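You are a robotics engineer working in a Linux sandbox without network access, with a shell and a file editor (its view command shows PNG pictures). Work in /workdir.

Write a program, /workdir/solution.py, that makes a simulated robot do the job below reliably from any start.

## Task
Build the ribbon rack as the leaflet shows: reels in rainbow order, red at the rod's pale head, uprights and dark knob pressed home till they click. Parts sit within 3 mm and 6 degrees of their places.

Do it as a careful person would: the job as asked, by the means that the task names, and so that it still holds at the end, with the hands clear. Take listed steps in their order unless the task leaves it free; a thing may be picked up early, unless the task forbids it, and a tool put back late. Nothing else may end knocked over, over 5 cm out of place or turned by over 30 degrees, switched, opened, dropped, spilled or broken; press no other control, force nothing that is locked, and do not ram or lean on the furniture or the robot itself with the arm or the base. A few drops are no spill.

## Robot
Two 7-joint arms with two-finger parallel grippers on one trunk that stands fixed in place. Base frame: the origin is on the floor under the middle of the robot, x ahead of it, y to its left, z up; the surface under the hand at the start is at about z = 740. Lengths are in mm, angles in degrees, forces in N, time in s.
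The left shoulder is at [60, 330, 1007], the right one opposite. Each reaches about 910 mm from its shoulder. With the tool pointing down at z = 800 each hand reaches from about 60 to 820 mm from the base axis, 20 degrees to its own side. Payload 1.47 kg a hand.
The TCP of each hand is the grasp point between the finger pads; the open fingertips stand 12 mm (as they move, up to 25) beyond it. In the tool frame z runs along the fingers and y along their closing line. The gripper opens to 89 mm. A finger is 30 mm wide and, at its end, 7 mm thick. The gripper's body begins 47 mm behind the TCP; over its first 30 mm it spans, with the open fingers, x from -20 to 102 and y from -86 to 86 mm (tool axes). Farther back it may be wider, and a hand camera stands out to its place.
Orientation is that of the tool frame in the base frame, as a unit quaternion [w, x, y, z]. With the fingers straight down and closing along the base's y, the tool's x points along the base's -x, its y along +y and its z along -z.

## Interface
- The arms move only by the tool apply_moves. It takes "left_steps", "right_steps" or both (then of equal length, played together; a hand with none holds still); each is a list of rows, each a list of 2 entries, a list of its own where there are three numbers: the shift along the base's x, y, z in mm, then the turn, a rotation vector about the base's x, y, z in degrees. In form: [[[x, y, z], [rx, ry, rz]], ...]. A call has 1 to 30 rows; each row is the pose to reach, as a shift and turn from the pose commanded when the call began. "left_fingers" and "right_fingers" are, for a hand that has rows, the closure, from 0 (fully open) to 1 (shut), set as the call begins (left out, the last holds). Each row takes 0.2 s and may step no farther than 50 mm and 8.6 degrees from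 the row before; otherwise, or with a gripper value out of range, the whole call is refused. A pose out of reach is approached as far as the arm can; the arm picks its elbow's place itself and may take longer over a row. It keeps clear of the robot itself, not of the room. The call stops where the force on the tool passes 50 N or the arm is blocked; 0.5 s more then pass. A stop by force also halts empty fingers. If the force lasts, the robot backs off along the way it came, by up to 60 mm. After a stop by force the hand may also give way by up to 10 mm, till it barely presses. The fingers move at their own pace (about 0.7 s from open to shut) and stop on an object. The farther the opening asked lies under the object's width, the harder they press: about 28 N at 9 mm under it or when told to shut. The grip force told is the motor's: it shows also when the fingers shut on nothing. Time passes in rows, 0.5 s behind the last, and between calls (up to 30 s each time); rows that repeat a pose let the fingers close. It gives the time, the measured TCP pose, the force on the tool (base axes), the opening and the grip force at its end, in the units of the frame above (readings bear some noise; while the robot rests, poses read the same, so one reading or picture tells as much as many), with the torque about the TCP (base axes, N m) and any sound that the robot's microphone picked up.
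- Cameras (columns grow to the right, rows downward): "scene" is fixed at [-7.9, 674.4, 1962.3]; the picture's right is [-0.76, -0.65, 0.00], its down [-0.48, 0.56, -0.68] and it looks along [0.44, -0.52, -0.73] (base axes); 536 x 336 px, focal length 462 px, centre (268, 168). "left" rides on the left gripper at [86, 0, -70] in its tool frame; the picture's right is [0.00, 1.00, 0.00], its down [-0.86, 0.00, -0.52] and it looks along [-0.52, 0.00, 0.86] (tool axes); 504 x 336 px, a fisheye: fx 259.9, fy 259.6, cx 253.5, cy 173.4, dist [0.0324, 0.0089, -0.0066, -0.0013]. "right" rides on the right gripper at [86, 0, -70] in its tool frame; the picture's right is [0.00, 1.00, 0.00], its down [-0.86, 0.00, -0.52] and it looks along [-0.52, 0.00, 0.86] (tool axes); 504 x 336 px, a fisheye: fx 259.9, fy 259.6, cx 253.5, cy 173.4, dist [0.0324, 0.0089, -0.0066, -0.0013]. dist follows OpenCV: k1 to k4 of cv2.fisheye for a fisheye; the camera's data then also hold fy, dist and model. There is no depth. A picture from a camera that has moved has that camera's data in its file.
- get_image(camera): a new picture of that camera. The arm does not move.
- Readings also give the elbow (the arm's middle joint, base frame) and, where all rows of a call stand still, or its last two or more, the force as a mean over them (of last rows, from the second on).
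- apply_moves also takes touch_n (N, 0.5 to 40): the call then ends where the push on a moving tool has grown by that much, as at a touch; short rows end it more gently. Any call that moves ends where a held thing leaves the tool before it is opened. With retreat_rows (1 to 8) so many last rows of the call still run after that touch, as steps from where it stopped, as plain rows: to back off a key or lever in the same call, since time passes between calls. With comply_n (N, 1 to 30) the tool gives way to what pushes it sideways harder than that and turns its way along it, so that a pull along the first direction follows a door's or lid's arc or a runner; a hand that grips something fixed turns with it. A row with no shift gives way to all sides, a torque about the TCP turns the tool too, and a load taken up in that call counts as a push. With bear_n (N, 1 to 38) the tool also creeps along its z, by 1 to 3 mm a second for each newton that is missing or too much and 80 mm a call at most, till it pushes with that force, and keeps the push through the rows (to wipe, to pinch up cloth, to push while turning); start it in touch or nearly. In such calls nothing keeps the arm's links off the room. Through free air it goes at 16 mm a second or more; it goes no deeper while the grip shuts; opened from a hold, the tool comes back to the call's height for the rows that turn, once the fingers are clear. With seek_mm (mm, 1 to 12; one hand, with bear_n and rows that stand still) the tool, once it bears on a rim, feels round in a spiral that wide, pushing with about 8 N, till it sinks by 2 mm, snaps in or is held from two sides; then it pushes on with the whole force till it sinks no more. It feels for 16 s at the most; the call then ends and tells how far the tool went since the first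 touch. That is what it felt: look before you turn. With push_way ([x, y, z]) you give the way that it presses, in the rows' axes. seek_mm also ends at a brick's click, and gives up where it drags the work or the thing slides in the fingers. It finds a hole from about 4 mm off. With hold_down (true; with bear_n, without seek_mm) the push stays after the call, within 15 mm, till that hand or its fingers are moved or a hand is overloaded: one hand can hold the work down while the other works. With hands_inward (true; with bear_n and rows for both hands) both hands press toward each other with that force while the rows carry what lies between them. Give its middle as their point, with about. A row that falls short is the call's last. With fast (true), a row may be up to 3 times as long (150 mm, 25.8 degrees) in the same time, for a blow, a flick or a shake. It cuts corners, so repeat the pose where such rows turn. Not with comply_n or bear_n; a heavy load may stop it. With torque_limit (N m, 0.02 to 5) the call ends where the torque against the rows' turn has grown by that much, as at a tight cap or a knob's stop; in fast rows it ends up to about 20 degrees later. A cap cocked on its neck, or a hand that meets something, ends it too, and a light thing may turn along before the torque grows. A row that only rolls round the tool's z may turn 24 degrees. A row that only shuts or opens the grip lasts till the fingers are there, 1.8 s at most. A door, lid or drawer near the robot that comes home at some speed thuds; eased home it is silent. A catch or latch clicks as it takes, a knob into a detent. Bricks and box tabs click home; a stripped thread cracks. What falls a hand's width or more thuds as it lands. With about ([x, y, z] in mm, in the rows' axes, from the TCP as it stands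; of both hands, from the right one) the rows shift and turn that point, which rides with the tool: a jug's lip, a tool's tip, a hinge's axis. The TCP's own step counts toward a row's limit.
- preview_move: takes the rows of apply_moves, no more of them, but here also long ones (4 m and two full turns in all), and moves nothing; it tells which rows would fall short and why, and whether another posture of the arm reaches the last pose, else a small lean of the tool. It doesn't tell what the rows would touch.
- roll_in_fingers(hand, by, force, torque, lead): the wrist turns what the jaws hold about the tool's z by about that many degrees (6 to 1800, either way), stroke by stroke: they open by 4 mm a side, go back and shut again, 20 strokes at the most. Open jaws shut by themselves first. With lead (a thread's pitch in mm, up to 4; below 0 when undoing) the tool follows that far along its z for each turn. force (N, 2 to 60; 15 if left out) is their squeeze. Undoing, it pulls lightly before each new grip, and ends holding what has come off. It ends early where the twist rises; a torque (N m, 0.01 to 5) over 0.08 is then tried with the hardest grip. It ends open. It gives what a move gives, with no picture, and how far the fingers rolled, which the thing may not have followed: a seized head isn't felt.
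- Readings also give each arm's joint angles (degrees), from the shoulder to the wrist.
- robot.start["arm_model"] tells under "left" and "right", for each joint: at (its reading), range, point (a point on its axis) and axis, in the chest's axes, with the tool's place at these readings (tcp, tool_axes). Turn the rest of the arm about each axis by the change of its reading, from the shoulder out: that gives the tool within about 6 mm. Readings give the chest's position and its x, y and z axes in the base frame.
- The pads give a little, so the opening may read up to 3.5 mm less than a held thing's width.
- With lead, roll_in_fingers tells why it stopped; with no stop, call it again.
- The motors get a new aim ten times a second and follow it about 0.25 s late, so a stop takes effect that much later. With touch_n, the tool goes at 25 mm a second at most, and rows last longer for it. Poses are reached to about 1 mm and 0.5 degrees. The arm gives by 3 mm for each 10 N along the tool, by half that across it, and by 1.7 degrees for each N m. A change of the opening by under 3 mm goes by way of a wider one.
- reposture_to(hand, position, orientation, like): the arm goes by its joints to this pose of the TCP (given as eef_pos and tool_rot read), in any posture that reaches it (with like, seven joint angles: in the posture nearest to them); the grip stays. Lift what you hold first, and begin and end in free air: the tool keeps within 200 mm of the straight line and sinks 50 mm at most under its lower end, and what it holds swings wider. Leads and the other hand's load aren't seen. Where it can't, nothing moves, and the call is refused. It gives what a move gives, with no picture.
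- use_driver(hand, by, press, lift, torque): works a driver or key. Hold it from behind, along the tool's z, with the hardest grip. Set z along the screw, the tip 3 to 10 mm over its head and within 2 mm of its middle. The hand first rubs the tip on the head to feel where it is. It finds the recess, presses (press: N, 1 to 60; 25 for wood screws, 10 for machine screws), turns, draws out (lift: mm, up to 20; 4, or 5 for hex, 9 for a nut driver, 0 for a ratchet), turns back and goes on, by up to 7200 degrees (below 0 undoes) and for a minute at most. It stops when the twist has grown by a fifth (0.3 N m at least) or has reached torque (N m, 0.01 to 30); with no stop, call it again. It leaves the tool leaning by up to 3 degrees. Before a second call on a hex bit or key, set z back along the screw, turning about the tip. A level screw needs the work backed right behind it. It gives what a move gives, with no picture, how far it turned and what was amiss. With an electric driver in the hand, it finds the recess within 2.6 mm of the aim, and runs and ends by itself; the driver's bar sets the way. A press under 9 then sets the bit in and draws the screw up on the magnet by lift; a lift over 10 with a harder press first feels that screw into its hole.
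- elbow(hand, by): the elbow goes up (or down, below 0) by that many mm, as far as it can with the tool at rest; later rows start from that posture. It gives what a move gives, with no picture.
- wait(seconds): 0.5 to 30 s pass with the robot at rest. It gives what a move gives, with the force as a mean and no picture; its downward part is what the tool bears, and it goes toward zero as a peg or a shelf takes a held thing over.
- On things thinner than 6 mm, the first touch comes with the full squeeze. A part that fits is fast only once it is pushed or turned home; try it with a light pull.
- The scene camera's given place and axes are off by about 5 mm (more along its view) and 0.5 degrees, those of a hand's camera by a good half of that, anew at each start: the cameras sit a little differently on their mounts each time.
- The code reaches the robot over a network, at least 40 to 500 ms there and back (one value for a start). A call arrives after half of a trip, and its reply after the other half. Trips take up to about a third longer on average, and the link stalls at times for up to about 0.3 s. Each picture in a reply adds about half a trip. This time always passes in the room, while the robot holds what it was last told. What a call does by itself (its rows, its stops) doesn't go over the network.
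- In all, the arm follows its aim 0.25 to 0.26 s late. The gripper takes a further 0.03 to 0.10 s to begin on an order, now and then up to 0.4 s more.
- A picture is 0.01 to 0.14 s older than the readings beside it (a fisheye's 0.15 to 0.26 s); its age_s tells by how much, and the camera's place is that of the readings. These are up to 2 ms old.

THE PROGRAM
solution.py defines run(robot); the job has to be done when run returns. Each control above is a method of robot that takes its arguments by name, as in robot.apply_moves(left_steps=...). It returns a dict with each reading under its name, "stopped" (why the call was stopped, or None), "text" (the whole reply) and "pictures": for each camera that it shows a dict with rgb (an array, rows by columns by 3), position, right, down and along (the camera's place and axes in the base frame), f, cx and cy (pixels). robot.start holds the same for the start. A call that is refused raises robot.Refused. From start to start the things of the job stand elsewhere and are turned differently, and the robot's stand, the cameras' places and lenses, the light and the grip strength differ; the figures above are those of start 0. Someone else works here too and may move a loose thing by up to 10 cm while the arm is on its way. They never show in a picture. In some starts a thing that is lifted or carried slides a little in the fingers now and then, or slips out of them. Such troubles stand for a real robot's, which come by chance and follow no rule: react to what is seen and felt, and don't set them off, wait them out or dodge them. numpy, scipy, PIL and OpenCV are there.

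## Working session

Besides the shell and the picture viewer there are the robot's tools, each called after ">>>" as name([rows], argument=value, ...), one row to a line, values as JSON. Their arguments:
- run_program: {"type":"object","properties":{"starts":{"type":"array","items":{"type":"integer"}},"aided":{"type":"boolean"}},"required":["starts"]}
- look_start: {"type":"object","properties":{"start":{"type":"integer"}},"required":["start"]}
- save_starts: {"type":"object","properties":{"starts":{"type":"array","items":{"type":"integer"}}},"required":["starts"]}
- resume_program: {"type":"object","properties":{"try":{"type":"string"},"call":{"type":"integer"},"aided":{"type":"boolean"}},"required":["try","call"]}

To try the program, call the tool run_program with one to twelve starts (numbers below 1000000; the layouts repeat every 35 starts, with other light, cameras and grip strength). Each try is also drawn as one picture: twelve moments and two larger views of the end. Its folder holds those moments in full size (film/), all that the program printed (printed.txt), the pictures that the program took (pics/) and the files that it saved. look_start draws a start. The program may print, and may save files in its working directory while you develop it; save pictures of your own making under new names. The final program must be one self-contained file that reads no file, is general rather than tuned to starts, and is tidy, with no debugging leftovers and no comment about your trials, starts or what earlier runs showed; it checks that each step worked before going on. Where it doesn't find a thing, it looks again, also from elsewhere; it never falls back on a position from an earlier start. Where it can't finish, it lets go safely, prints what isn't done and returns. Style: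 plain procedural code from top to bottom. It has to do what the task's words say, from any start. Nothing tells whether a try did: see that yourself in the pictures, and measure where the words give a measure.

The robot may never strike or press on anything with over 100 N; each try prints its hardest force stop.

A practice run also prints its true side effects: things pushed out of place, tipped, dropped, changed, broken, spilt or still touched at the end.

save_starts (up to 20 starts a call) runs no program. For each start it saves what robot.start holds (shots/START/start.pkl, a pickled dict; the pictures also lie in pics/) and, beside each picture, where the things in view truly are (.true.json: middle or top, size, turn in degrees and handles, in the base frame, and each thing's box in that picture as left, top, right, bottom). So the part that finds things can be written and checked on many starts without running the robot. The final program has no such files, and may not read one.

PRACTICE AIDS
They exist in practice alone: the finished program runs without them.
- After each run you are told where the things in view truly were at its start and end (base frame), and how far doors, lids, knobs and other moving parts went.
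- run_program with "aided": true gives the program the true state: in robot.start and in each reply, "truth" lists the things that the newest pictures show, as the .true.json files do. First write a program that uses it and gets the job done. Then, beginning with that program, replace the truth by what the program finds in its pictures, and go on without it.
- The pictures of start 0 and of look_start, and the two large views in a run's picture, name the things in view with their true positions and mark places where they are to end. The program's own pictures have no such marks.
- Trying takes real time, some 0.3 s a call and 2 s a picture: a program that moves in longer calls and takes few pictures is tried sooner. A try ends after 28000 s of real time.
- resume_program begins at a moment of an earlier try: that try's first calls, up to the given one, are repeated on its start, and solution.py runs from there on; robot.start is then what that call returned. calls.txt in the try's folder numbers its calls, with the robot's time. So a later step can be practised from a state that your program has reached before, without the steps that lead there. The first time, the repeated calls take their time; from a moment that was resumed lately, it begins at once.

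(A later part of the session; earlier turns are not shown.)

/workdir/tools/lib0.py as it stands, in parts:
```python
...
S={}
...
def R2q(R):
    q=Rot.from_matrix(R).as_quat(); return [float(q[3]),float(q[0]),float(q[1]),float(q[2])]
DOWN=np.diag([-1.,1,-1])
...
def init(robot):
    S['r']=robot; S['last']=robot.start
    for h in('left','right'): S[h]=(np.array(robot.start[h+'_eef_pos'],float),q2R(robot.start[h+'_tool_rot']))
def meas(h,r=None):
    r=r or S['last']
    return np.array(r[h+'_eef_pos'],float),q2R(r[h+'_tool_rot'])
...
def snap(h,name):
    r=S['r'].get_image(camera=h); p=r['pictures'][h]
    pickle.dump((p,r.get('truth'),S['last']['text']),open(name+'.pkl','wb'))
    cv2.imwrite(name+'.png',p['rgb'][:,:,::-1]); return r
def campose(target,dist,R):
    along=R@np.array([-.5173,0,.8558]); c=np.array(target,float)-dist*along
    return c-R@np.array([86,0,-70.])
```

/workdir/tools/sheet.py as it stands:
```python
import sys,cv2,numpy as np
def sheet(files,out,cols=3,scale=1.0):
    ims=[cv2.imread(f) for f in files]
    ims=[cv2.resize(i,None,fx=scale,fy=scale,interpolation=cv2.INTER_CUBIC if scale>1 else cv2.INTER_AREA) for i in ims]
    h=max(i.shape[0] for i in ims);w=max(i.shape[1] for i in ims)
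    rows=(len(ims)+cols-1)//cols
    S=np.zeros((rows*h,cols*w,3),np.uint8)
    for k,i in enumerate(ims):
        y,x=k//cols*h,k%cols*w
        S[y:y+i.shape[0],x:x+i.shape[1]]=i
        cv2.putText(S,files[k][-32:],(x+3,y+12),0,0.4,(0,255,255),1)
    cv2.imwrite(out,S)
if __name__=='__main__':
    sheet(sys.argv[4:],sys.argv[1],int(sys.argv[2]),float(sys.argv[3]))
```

View /workdir/v/a.png

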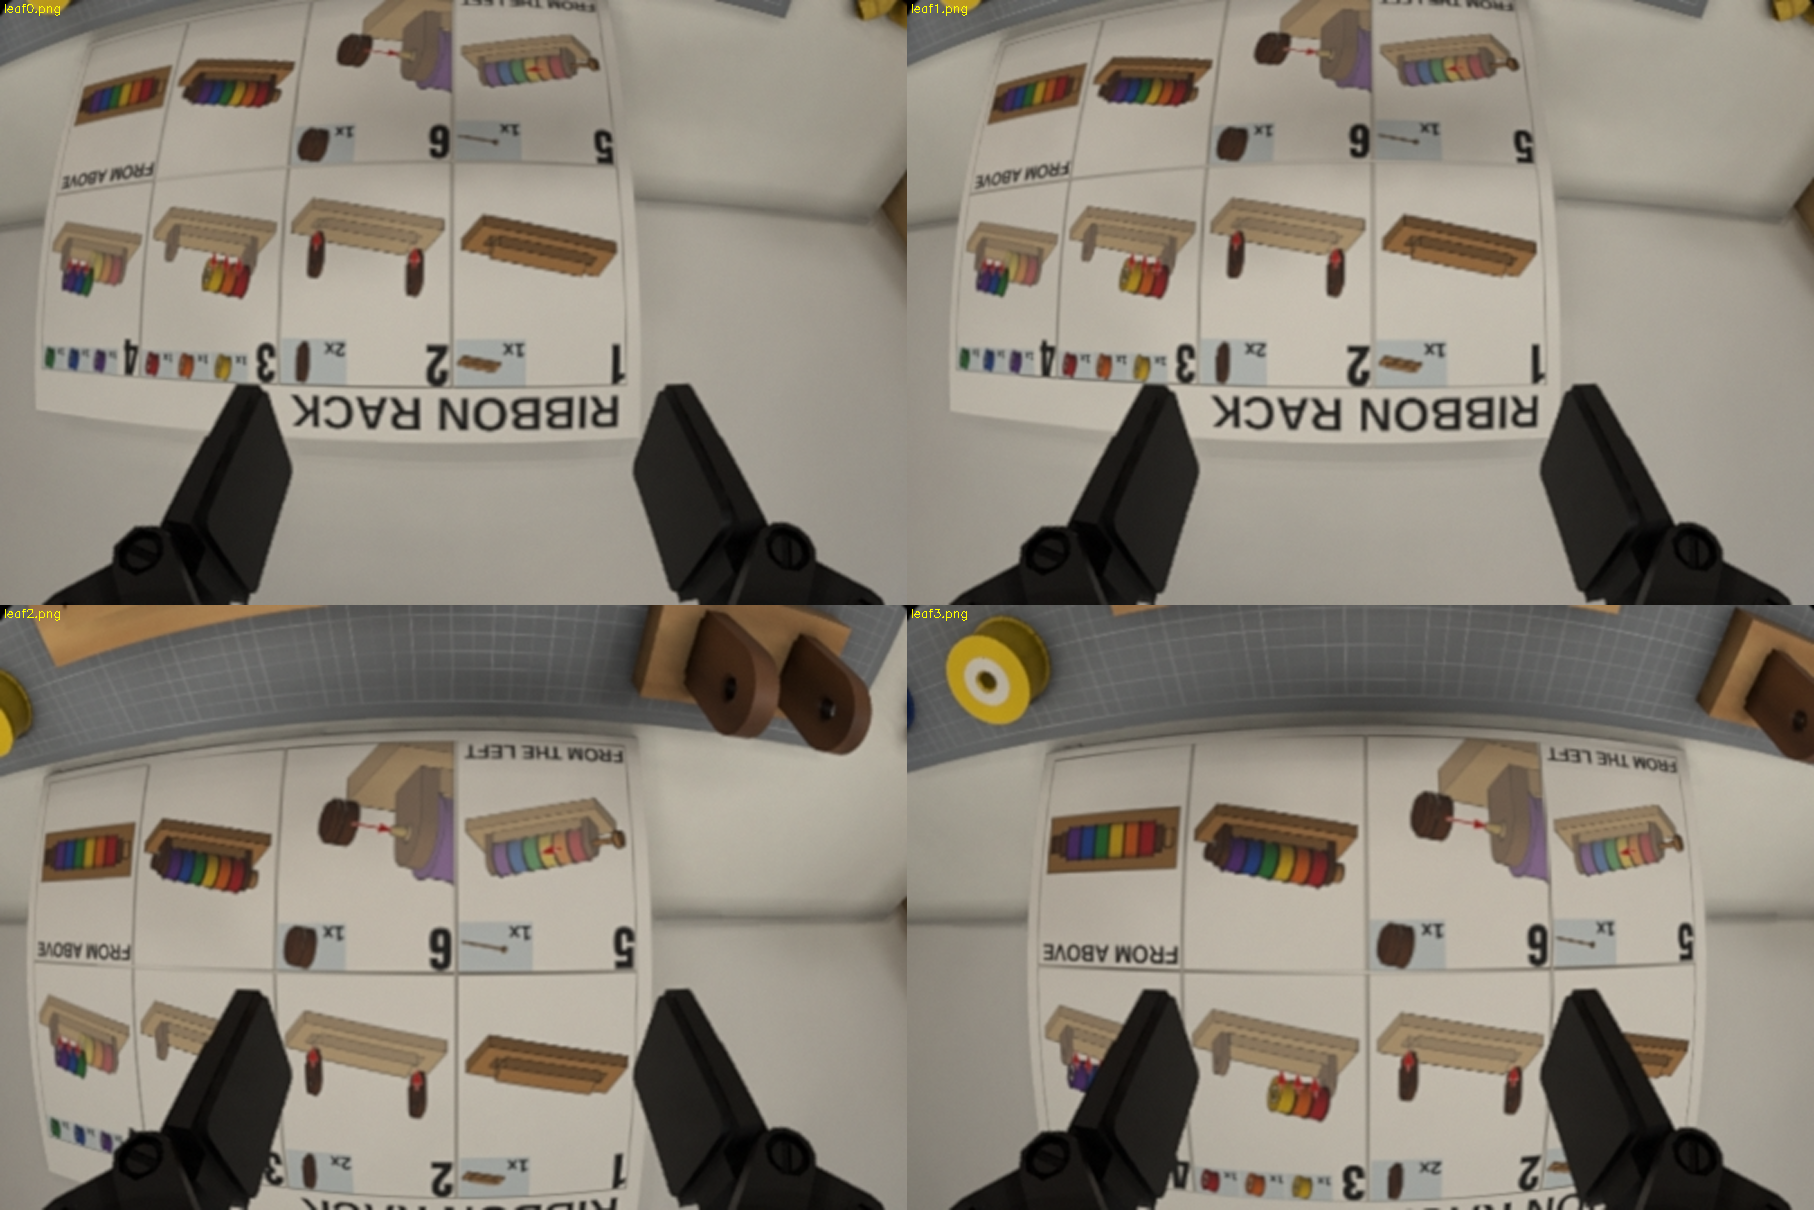

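View /workdir/v/b.png

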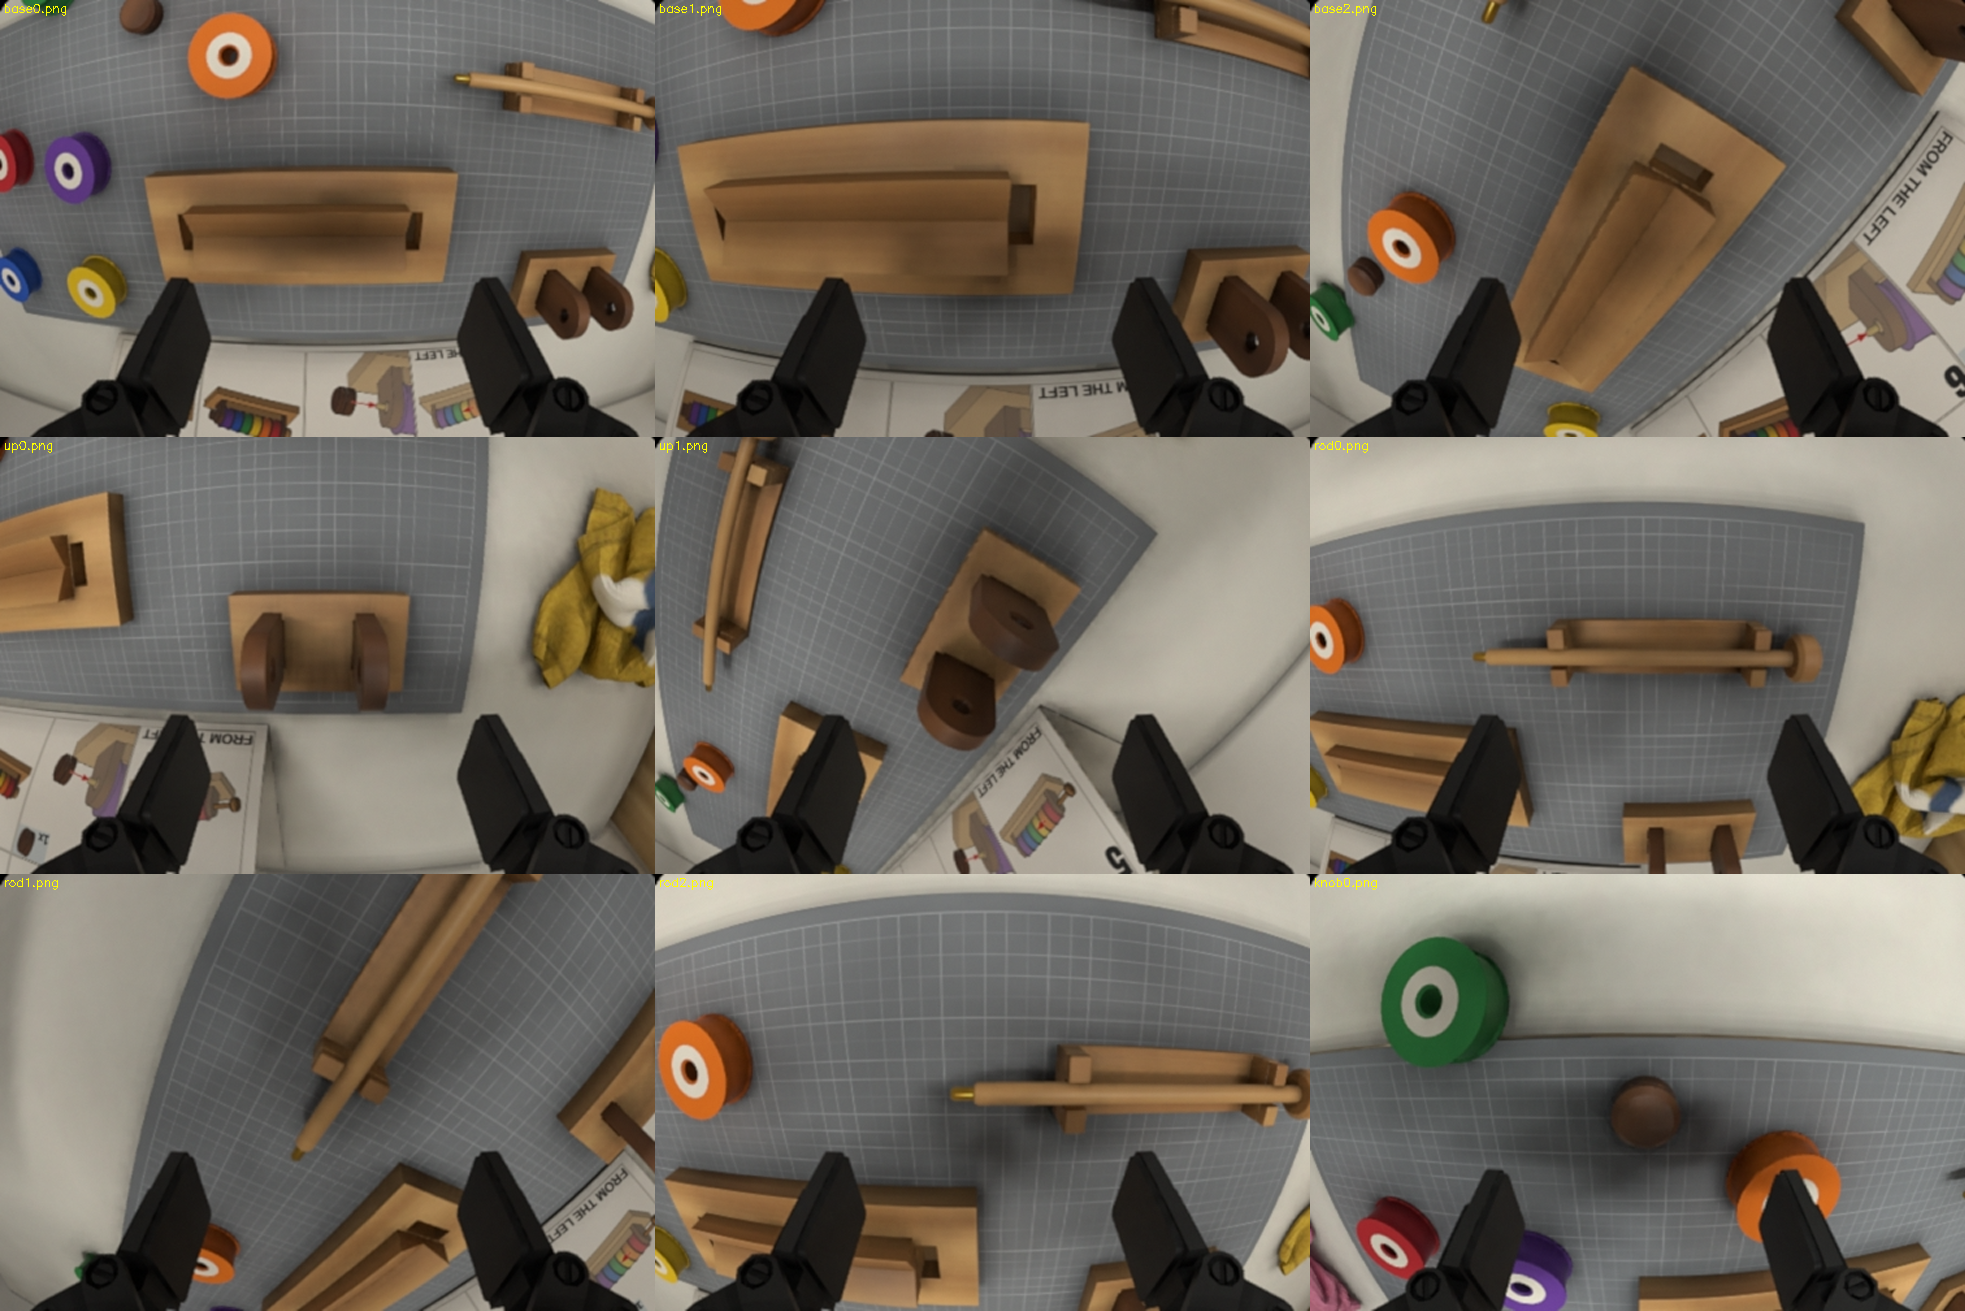

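View /workdir/runs/004_start8/film.png

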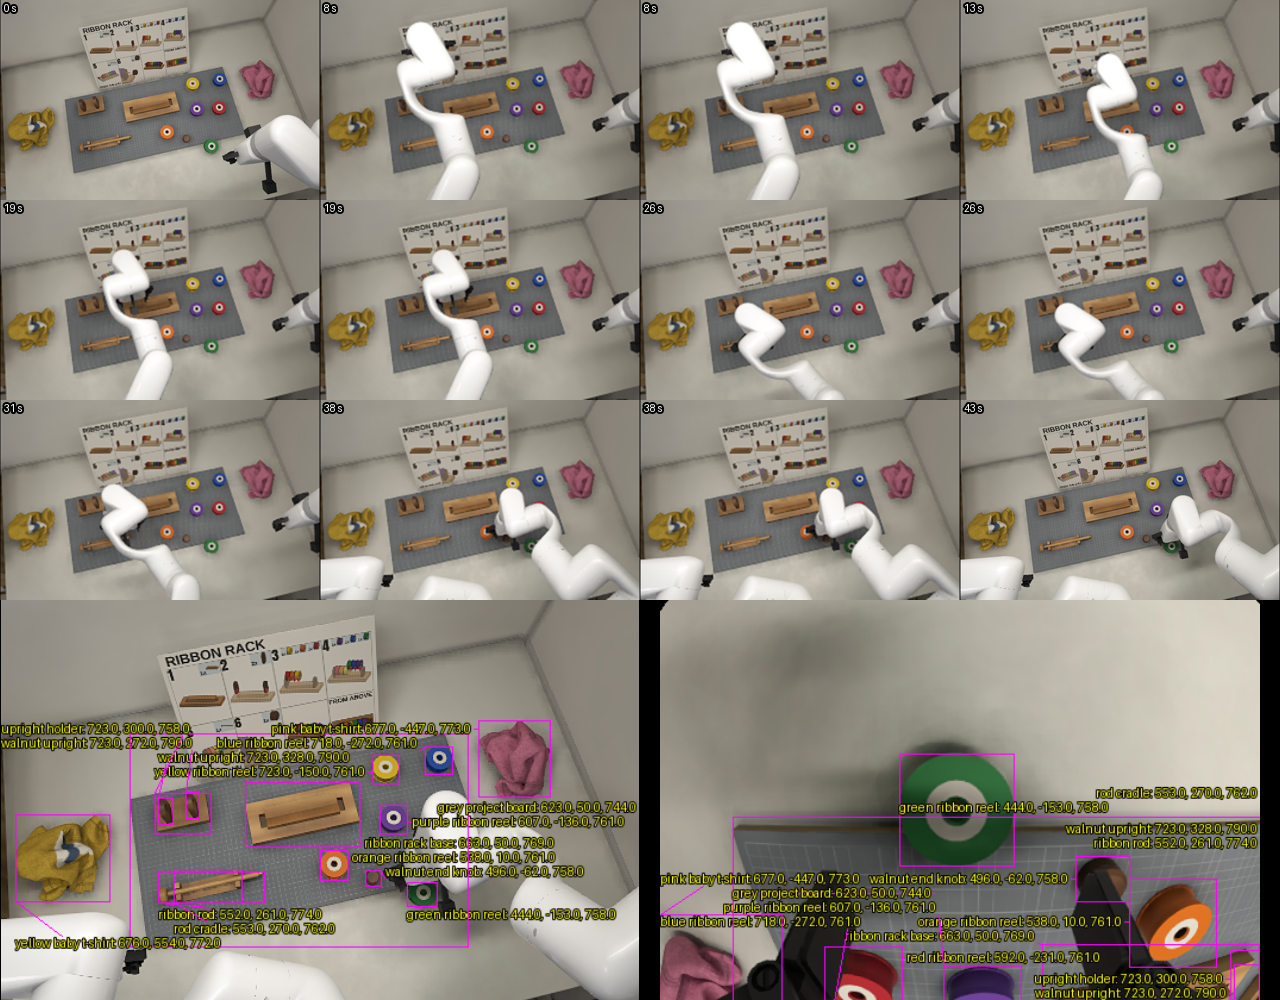

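```bash
cd /workdir; cat > tools/kin.py <<'E'
import numpy as np, pickle
from scipy.spatial.transform import Rotation as Rot
def rot(ax,deg): return Rot.from_rotvec(np.radians(deg)*np.array(ax,float)/np.linalg.norm(ax)).as_matrix()
CH=np.array([0,0,1007.])
def fk(m,q):
    R=np.eye(3);t=np.zeros(3);P=[];A=[]
    for a,p,d in zip(m['axis'],m['point'],np.array(q)-m['at']):
        a=np.array(a);p=np.array(p)
        P.append(R@p+t+CH);A.append(R@a)
        r=rot(a,d); t=R@(p-r@p)+t; R=R@r
    return R@m['tcp']+t+CH,R@np.array(m['tool_axes']).T,np.array(P),np.array(A)
E
python3 - <<'E'
import sys; sys.path.insert(0,'tools')
from kin import *
np.set_printoptions(precision=2,suppress=True,linewidth=150)
for s in (0,8):
  d=pickle.load(open(f'shots/{s}/start.pkl','rb'))
  for h in('left','right'):
    m=d['arm_model'][h]
    p,R,P,A=fk(m,np.zeros(7)); print(h,p,R.round(3).tolist());print(np.c_[P,A])
import glob
for f in sorted(glob.glob('runs/004_start8/*.pkl')):
    p,t,txt=pickle.load(open(f,'rb'))
    D={l.split(':')[0]:l.split(':',1)[1] for l in txt.split('\n') if ':' in l}
    h='right' if 'knob' in f or 'reel' in f else 'left'
    q=eval(D[h+'_joint angles']); e=np.array(eval(D[h+'_eef_pos']))
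    pp,R,P,A=fk(d['arm_model'][h],q)
    Rm=Rot.from_quat(np.roll(eval(D[h+'_tool_rot']),-1)).as_matrix()
    print(f[-10:],q,pp-e,Rot.from_matrix(R@Rm.T).as_rotvec(degrees=True),Rm.T@(p['position']-e))
E
cat tools/lib0.py > solution.py; cat >> solution.py <<'E'
def go2(h,p,R,fix=0):
    S[h]=meas(h); p=np.array(p,float)
    for k in range(1+fix):
        p0,R0=meas(h)
        rv=Rot.from_matrix(R@R0.T).as_rotvec(degrees=True); d=p-p0
        n=int(max(1,np.ceil(np.linalg.norm(d)/40),np.ceil(np.linalg.norm(rv)/8)))
        rows=[[(d*(i+1)/n).tolist(),(rv*(i+1)/n).tolist()] for i in range(n)]
        S['last']=r=S['r'].apply_moves(**{h+'_steps':rows})
        a,b=meas(h)
        S['last']=r2=S['r'].wait(seconds=0.5)
        c,e=meas(h)
        print(h,k,p.round(0),(a-p).round(1),(c-p).round(1),Rot.from_matrix(e@R.T).as_rotvec(degrees=True).round(2),r[h+'_joint angles'],r['stopped'],r['text'].split('clock')[0])
def T(az,tilt):
    return rot([0,0,1],az)@rot([0,1,0],-tilt)@rot([0,0,1],180)@DOWN
def run(robot):
    init(robot)
    r=robot.reposture_to(hand='right',position=[450,-330,1000],orientation=R2q(T(0,10)),like=[0,-20,0,110,0,80,0]); S['last']=r; print(r['text'])
    r=robot.reposture_to(hand='left',position=[450,400,1000],orientation=R2q(T(0,10)),like=[0,-20,0,110,0,80,0]); S['last']=r; print(r['text'])
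    n=0
    for tg,d,az,ti in [([600,-150,770],300,0,31),([600,-150,770],260,60,31),([600,-150,770],260,-60,31),([600,-150,770],260,0,60),([600,-150,770],260,40,5),([607,-136,770],170,0,55),
                       ([640,0,770],260,20,40),([663,-30,770],180,0,45),([663,-30,770],180,80,65),([663,30,770],200,30,75),([496,-62,760],150,0,65),([538,10,760],150,30,75)]:
        R=T(az,ti); go2('right',campose(tg,d,R),R,n<4); snap('right',f'r{n:02d}'); n+=1
    go2('right',[450,-330,1000],T(0,10))
    for tg,d,az,ti in [([600,50,770],300,0,31),([600,50,770],260,-70,31),([600,50,770],260,40,31),([600,50,770],260,-30,65),([600,100,770],260,-40,5),
                       ([663,120,770],180,0,45),([663,120,770],180,-80,70),([723,300,790],180,0,50),([723,300,790],180,-60,75),([723,300,790],180,60,75),([552,261,774],200,0,31),([552,350,774],160,0,70),([552,180,774],160,0,70)]:
        R=T(az,ti); go2('left',campose(tg,d,R),R); snap('left',f'l{n:02d}'); n+=1
E
```

```text
left [ -41.09  329.97 1889.37] [[-1.0, -0.0, -0.0], [0.0, -1.0, 0.0], [-0.0, 0.0, 1.0]]
[[  60.    330.   1007.      0.      0.     -1.  ]
 [  60.    330.   1007.     -0.      1.      0.  ]
 [  60.04  329.98 1300.01   -0.     -0.     -1.  ]
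 [ 112.51  330.02 1300.05    0.      1.     -0.  ]
 [  35.05  329.97 1642.58    0.     -0.     -1.  ]
 [  35.05  329.97 1642.58    0.      1.     -0.  ]
 [ -40.99  329.98 1739.57    0.     -0.     -1.  ]]
right [ -40.98 -330.04 1889.36] [[-1.0, 0.0, 0.0], [-0.0, -1.0, 0.0], [0.0, 0.0, 1.0]]
[[  60.   -330.   1007.      0.      0.      1.  ]
 [  60.   -330.   1007.      0.      1.      0.  ]
 [  59.96 -330.01 1300.      0.     -0.      1.  ]
 [ 112.47 -330.01 1300.04   -0.      1.     -0.  ]
 [  35.03 -330.02 1642.55    0.      0.      1.  ]
 [  35.03 -330.02 1642.55   -0.      1.     -0.  ]
 [ -41.   -330.05 1739.56    0.      0.      1.  ]]
left [ -40.96  329.9  1889.37] [[-1.0, 0.0, 0.0], [-0.0, -1.0, 0.0], [0.0, 0.0, 1.0]]
[[  60.    330.   1007.      0.      0.     -1.  ]
 [  60.    330.   1007.      0.      1.      0.  ]
 [  60.    330.   1300.04    0.      0.     -1.  ]
 [ 112.48  329.95 1300.04    0.      1.     -0.  ]
 [  35.04  330.05 1642.56   -0.     -0.     -1.  ]
 [  35.04  330.05 1642.56    0.      1.     -0.  ]
 [ -40.95  329.97 1739.57   -0.     -0.     -1.  ]]
right [ -40.85 -329.85 1889.27] [[-1.0, -0.0, -0.0], [0.0, -1.0, 0.0], [-0.0, 0.0, 1.0]]
[[  60.   -330.   1007.      0.      0.      1.  ]
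 [  60.   -330.   1007.     -0.      1.      0.  ]
 [  59.96 -330.01 1299.99    0.      0.      1.  ]
 [ 112.54 -330.02 1300.04   -0.      1.     -0.  ]
 [  35.13 -329.97 1642.48    0.      0.      1.  ]
 [  35.13 -329.97 1642.48    0.      1.     -0.  ]
 [ -40.91 -329.93 1739.47   -0.      0.      1.  ]]
/base0.pkl [-124.8, -80.3, 75.7, 57.8, 88.4, 115.8, 175.5] [ 0.37  0.12 -0.35] [ 0.02 -0.1  -0.03] [ 84.92   0.14 -70.85]
/base1.pkl [-134.5, -84.9, 81.1, 50.3, 90.9, 109.9, 174.8] [-0.23 -0.07 -0.1 ] [-0.05  0.07  0.07] [ 85.36   0.9  -70.96]
/base2.pkl [-118.6, -91.2, 73.2, 74.6, 95.6, 106.1, 107.7] [0.23 0.33 0.16] [-0.05 -0.02  0.07] [ 85.89   0.51 -70.76]
/knob0.pkl [64.0, 34.4, -41.2, 103.7, 29.8, 62.3, -170.8] [ 0.09 -0.1   0.03] [-0.02  0.02 -0.05] [ 85.79  -1.   -70.13]
/leaf0.pkl [-141.1, -71.0, 75.1, 41.2, 90.3, 89.4, 175.3] [0.15 0.86 1.1 ] [-0.01 -0.12  0.05] [ 84.99  -0.5  -70.35]
/leaf1.pkl [-139.8, -71.4, 75.0, 42.4, 90.3, 88.7, 175.3] [0.22 0.33 0.49] [-0.01 -0.09 -0.07] [ 85.14  -0.3  -70.4 ]
/leaf2.pkl [-116.3, -82.1, 77.7, 80.9, 91.9, 79.7, 161.0] [-0.29 -0.82  0.16] [ 0.11  0.07 -0.2 ] [ 84.89   0.51 -70.72]
/leaf3.pkl [-117.4, -82.9, 77.1, 65.8, 90.5, 79.8, 175.6] [ 0.04 -0.02  0.73] [-0.05 -0.09 -0.08] [ 84.87   0.41 -70.21]
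/reel0.pkl [39.0, 44.7, -29.8, 80.3, 24.5, 71.3, -175.1] [-0.1   0.19  0.21] [0.03 0.04 0.06] [ 85.83  -0.48 -70.14]
/reel1.pkl [49.8, 14.2, -28.1, 124.5, 13.0, 53.0, -166.5] [ 0.23 -0.5   0.07] [-0.02 -0.01 -0.02] [ 86.    -0.88 -70.36]
8/rod0.pkl [-115.4, -92.5, 70.2, 100.8, 82.1, 117.8, 141.4] [ 0.23  0.4  -0.22] [-0.05 -0.04 -0.03] [ 85.12   0.91 -71.12]
8/rod1.pkl [-101.7, -97.3, 73.5, 110.8, 91.0, 108.1, 88.5] [0.36 0.57 0.03] [ 0.02 -0.09  0.06] [ 86.32   1.16 -70.39]
8/rod2.pkl [-111.0, -94.8, 74.3, 94.0, 89.1, 115.1, 154.5] [-0.16 -0.02  0.21] [ 0.01 -0.05 -0.03] [ 85.4    0.31 -70.78]
t8/up0.pkl [-167.7, -78.6, 84.7, 20.0, 89.5, 112.3, 171.2] [-0.06  0.78 -0.36] [0.   0.02 0.  ] [ 85.52   3.88 -70.79]
t8/up1.pkl [-142.4, -86.9, 73.8, 65.2, 94.2, 106.0, 92.9] [-0.21  0.01 -0.25] [ 0.02 -0.03  0.07] [ 85.83   0.92 -70.74]
```

>>> run_program(starts=[8], aided=true)

```text
start 8: the program ran to its end; ended at 125 s after 87 calls; force stops 0; side effects: none; picture: runs/005_start8/film.png
truly, at the start (base frame, mm): ribbon rack base middle [663.0, 50.0, 769.0], turned -90.0 degrees; ribbon rod middle [552.0, 261.0, 774.0], turned 0.0 degrees; red ribbon reel middle [592.0, -231.0, 761.0], turned -50.0 degrees; orange ribbon reel middle [538.0, 10.0, 761.0], turned -90.0 degrees; yellow ribbon reel middle [723.0, -150.0, 761.0], turned -90.0 degrees; green ribbon reel middle [444.0, -153.0, 758.0], turned -148.0 degrees; blue ribbon reel middle [718.0, -272.0, 761.0], turned 27.0 degrees; purple ribbon reel middle [607.0, -136.0, 761.0], turned 118.0 degrees; walnut upright middle [723.0, 328.0, 790.0], turned -90.0 degrees; walnut upright middle [723.0, 272.0, 790.0], turned -90.0 degrees; walnut end knob middle [496.0, -62.0, 758.0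], turned -173.0 degrees; yellow baby t-shirt middle [676.0, 554.0, 772.0]
truly, at the end (base frame, mm): ribbon rack base middle [663.0, 50.0, 769.0], turned -90.0 degrees; ribbon rod middle [552.0, 261.0, 774.0], turned 0.0 degrees; red ribbon reel middle [592.0, -231.0, 761.0], turned -50.0 degrees; orange ribbon reel middle [582.0, -43.0, 761.0], turned -95.0 degrees; yellow ribbon reel middle [723.0, -150.0, 761.0], turned -90.0 degrees; green ribbon reel middle [444.0, -153.0, 758.0], turned -148.0 degrees; blue ribbon reel middle [718.0, -272.0, 761.0], turned 27.0 degrees; purple ribbon reel middle [607.0, -136.0, 761.0], turned 118.0 degrees; walnut upright middle [723.0, 328.0, 790.0], turned -90.0 degrees; walnut upright middle [725.0, 273.0, 790.0], turned -90.0 degrees; walnut end knob middle [496.0, -62.0, 758.0], turned -173.0 degrees; rod cradle middle [553.0, 270.0, 762.0], turned -90.0 degrees; upright holder middle [724.0, 300.0, 758.0], turned -90.0 degrees; grey project board middle [623.0, 50.0, 744.0], turned -90.0 degrees; yellow baby t-shirt middle [674.0, 552.0, 769.0]; pink baby t-shirt middle [677.0, -447.0, 773.0]
 0.01  0.04 -0.17] [14.5, 79.7, -37.0, 55.0, -72.3, -85.4, 56.0] None 
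right 0 [582. -17. 813.] [ 0.8 -0.   0.3] [ 1.  -0.   0.4] [-0.11 -0.22  0.12] [49.0, 54.9, -19.6, 126.0, 3.0, -72.9, 16.2] None 
right 0 [440. -62. 777.] [-1.7  1.4  1.4] [-1.6  1.8  1.3] [ 0.32  0.07 -0.07] [66.9, 47.9, -2.1, 139.7, 61.6, -67.0, 8.7] None 
right 0 [487. -19. 767.] [-21.1 -16.1  18.2] [-21.1 -16.2  18.2] [ -1.11   4.06 -13.34] [63.3, 52.4, -10.2, 141.5, 34.9, -76.5, 15.8] stopped in row 4 (right hand): the arm was blocked; the commanded pose is now the measured one 
right 0 [ 450. -330. 1000.] [-2.4 -1.   0.8] [-2.5 -1.1  0.9] [0.22 0.13 0.13] [107.8, -27.5, -84.7, 108.0, 146.5, -67.9, -147.6] None 
left 0 [563.  50. 966.] [ 0.1  0.2 -2.7] [-0.   0.2 -2.7] [-0.06  0.04  0.22] [-17.6, 9.5, 52.1, 119.3, -43.7, 35.3, 64.6] None 
left 0 [587.  85. 926.] [ 0.3 -1.5  3. ] [ 0.4 -1.4  3. ] [-0.1  -0.26 -0.16] [-50.7, 44.4, 78.8, 115.9, -32.9, 35.6, -30.5] None 
left 0 [572.  26. 926.] [-0.1  0.8  0.3] [-0.2  0.3 -0.2] [-0.28  0.05 -0.14] [11.6, 26.3, 35.0, 98.0, -50.9, 66.1, 107.6] None 
left 0 [498. 109. 878.] [-0.3 -0.1 -1.5] [-0.3 -0.3 -1.6] [0.05 0.11 0.18] [78.7, 43.0, -60.5, 155.8, -18.0, -72.3, 38.4] None 
left 0 [627.  77. 926.] [0.5 3.4 3.9] [0.5 3.3 3.8] [-0.04 -0.11 -0.17] [-14.0, 36.9, 50.2, 86.7, -29.3, 65.2, 0.5] None 
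left 0 [609. 120. 834.] [-0.9 -1.9 -2.9] [-0.8 -1.8 -2.9] [-0.3  -0.03  0.12] [5.0, 22.7, 16.7, 120.9, -110.4, 20.2, 122.0] None 
left 0 [650. 195. 805.] [2.  3.4 5.7] [2.2 3.  5.3] [ 0.8  -1.65  0.71] [-27.2, 91.2, 57.1, 39.9, -167.8, -65.4, 73.3] None 
left 0 [663. 300. 849.] [-2.6 -4.  -3.5] [-2.5 -3.9 -3.5] [-1.59 -0.57 -0.11] [-67.9, 57.8, 73.2, 124.0, -132.6, 37.1, 91.5] None 
left 0 [683. 369. 819.] [-0.3  0.3 -1.7] [ 0.2  0.3 -0.7] [0.03 0.08 0.11] [-33.7, 92.6, 29.5, 28.2, -132.3, -73.3, 66.0] None 
left 0 [683. 231. 819.] [-0.4  7.9 -1.8] [-0.1  7.8 -1.6] [ 0.04  0.07 -5.97] [29.8, 88.2, 7.3, 35.0, 93.5, -80.9, -58.4] None 
left 0 [515. 261. 870.] [-0.1  0.3 -0.9] [-0.2  0.3 -1.1] [-0.39 -0.21  0.13] [-6.1, 8.1, 27.7, 128.5, 135.0, -19.9, -120.0] None 
left 0 [488. 350. 794.] [ 1.2 -1.4  2.7] [ 0.7 -1.5  2.1] [ 0.23  0.36 -0.12] [-66.0, 79.4, 50.7, 159.0, -13.1, -87.7, -66.4] None 
left 0 [488. 180. 794.] [  2.1 100.9   5.3] [  2.1 101.3   5.2] [ 0.99 -0.46 -0.01] [-66.9, 113.2, 63.5, 155.9, -14.1, -95.2, -101.0] stopped in row 4 (left hand): the arm was blocked (forearm on something outside); the commanded pose is now the measured one
```

```bash
cd /workdir; grep -E "^(right|left) [01]" runs/005_start8/printed.txt | head -14 | cut -c1-200; head -5 runs/005_start8/printed.txt;  cd runs/005_start8; python3 ../../tools/sheet.py ../../v/a.png 4 0.95 r??.png; python3 ../../tools/sheet.py ../../v/b.png 4 0.95 l??.png
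```

```text
right 0 [ 563. -150.  966.] [-2.4  1.1  1.9] [-3.   0.9  1.4] [0.11 0.04 0.03] [0.0, -3.8, 21.5, 132.1, -24.1, 24.4, 41.7] None 
right 1 [ 563. -150.  966.] [ 1.1 -1.1  0.6] [ 0.8 -1.   0.6] [0.11 0.04 0.03] [-0.2, -3.3, 21.2, 131.8, -24.2, 23.9, 41.3] None 
right 0 [ 582. -182.  926.] [ 1.9  0.8 -0.7] [ 1.8  1.  -0.8] [ 0.02 -0.34 -0.13] [-1.1, 6.2, 11.3, 124.4, 40.6, 35.1, -80.8] None 
right 1 [ 582. -182.  926.] [ 0.5 -0.3 -0.9] [ 0.5 -0.5 -0.8] [0.2  0.11 0.27] [-1.3, 6.2, 11.2, 124.2, 40.4, 36.1, -81.1] None 
right 0 [ 582. -118.  926.] [-1.1  1.3  0.7] [-1.1  1.1  0.9] [ 0.12 -0.07 -0.28] [31.0, 21.0, 2.9, 100.0, -35.3, 66.0, 110.9] None 
right 1 [ 582. -118.  926.] [ 0.7 -1.4  0.3] [ 0.6 -1.2  0.1] [ 0.11 -0.12  0.16] [30.7, 20.8, 2.8, 100.4, -35.6, 65.3, 110.3] None 
right 0 [ 492. -150.  888.] [ 0.8 -0.3 -0.7] [ 0.9  0.2 -0.6] [-0.2   0.16 -0.11] [30.3, -4.7, -1.2, 149.6, -127.7, 32.4, 148.0] None 
right 1 [ 492. -150.  888.] [-0.1  0.3 -0.7] [ 0.   0.2 -0.7] [-0.2   0.16 -0.11] [30.4, -4.9, -1.1, 149.8, -127.4, 32.6, 147.8] None 
right 0 [ 627. -127.  926.] [-0.2  0.3  1. ] [-0.2  0.2  0.9] [ 0.67 -0.12 -0.06] [13.2, 23.7, 6.9, 93.7, -0.6, 57.8, -20.3] None 
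right 0 [ 546. -136.  815.] [ 2.3 -0.8  0.7] [ 2.4 -0.7  0.8] [-0.3   0.23 -0.41] [93.6, 54.9, -65.9, 147.4, -6.6, -35.1, 65.4] None 
right 0 [583. -21. 918.] [-2.   0.2 -2.6] [-2.4  0.4 -2.7] [0.09 0.09 0.27] [55.6, 14.8, -27.9, 127.3, -26.1, -0.1, 36.9] None 
right 0 [609. -30. 834.] [-0.6 -1.1  0.4] [-1.4 -0.3 -0.9] [-0.   -0.03  0.  ] [80.6, 41.6, -53.7, 122.7, -18.9, -6.1, 65.2] None 
right 0 [ 650. -102.  812.] [ 0.1 -0.3  1.5] [ 0.5 -0.   1.4] [ 0.01  0.04 -0.17] [14.5, 79.7, -37.0, 55.0, -72.3, -85.4, 56.0] None 
right 0 [582. -17. 813.] [ 0.8 -0.   0.3] [ 1.  -0.   0.4] [-0.11 -0.22  0.12] [49.0, 54.9, -19.6, 126.0, 3.0, -72.9, 16.2] None 
clock: 3.5
left_eef_pos: [459.0, 657.4, 1098.4]
left_tool_rot: [0.0, 0.0, 1.0, 0.0]
left_wrist_force: [-0.3, 0.2, -0.3]
left_ft_torque: [-0.01, -0.03, 0.0]
```

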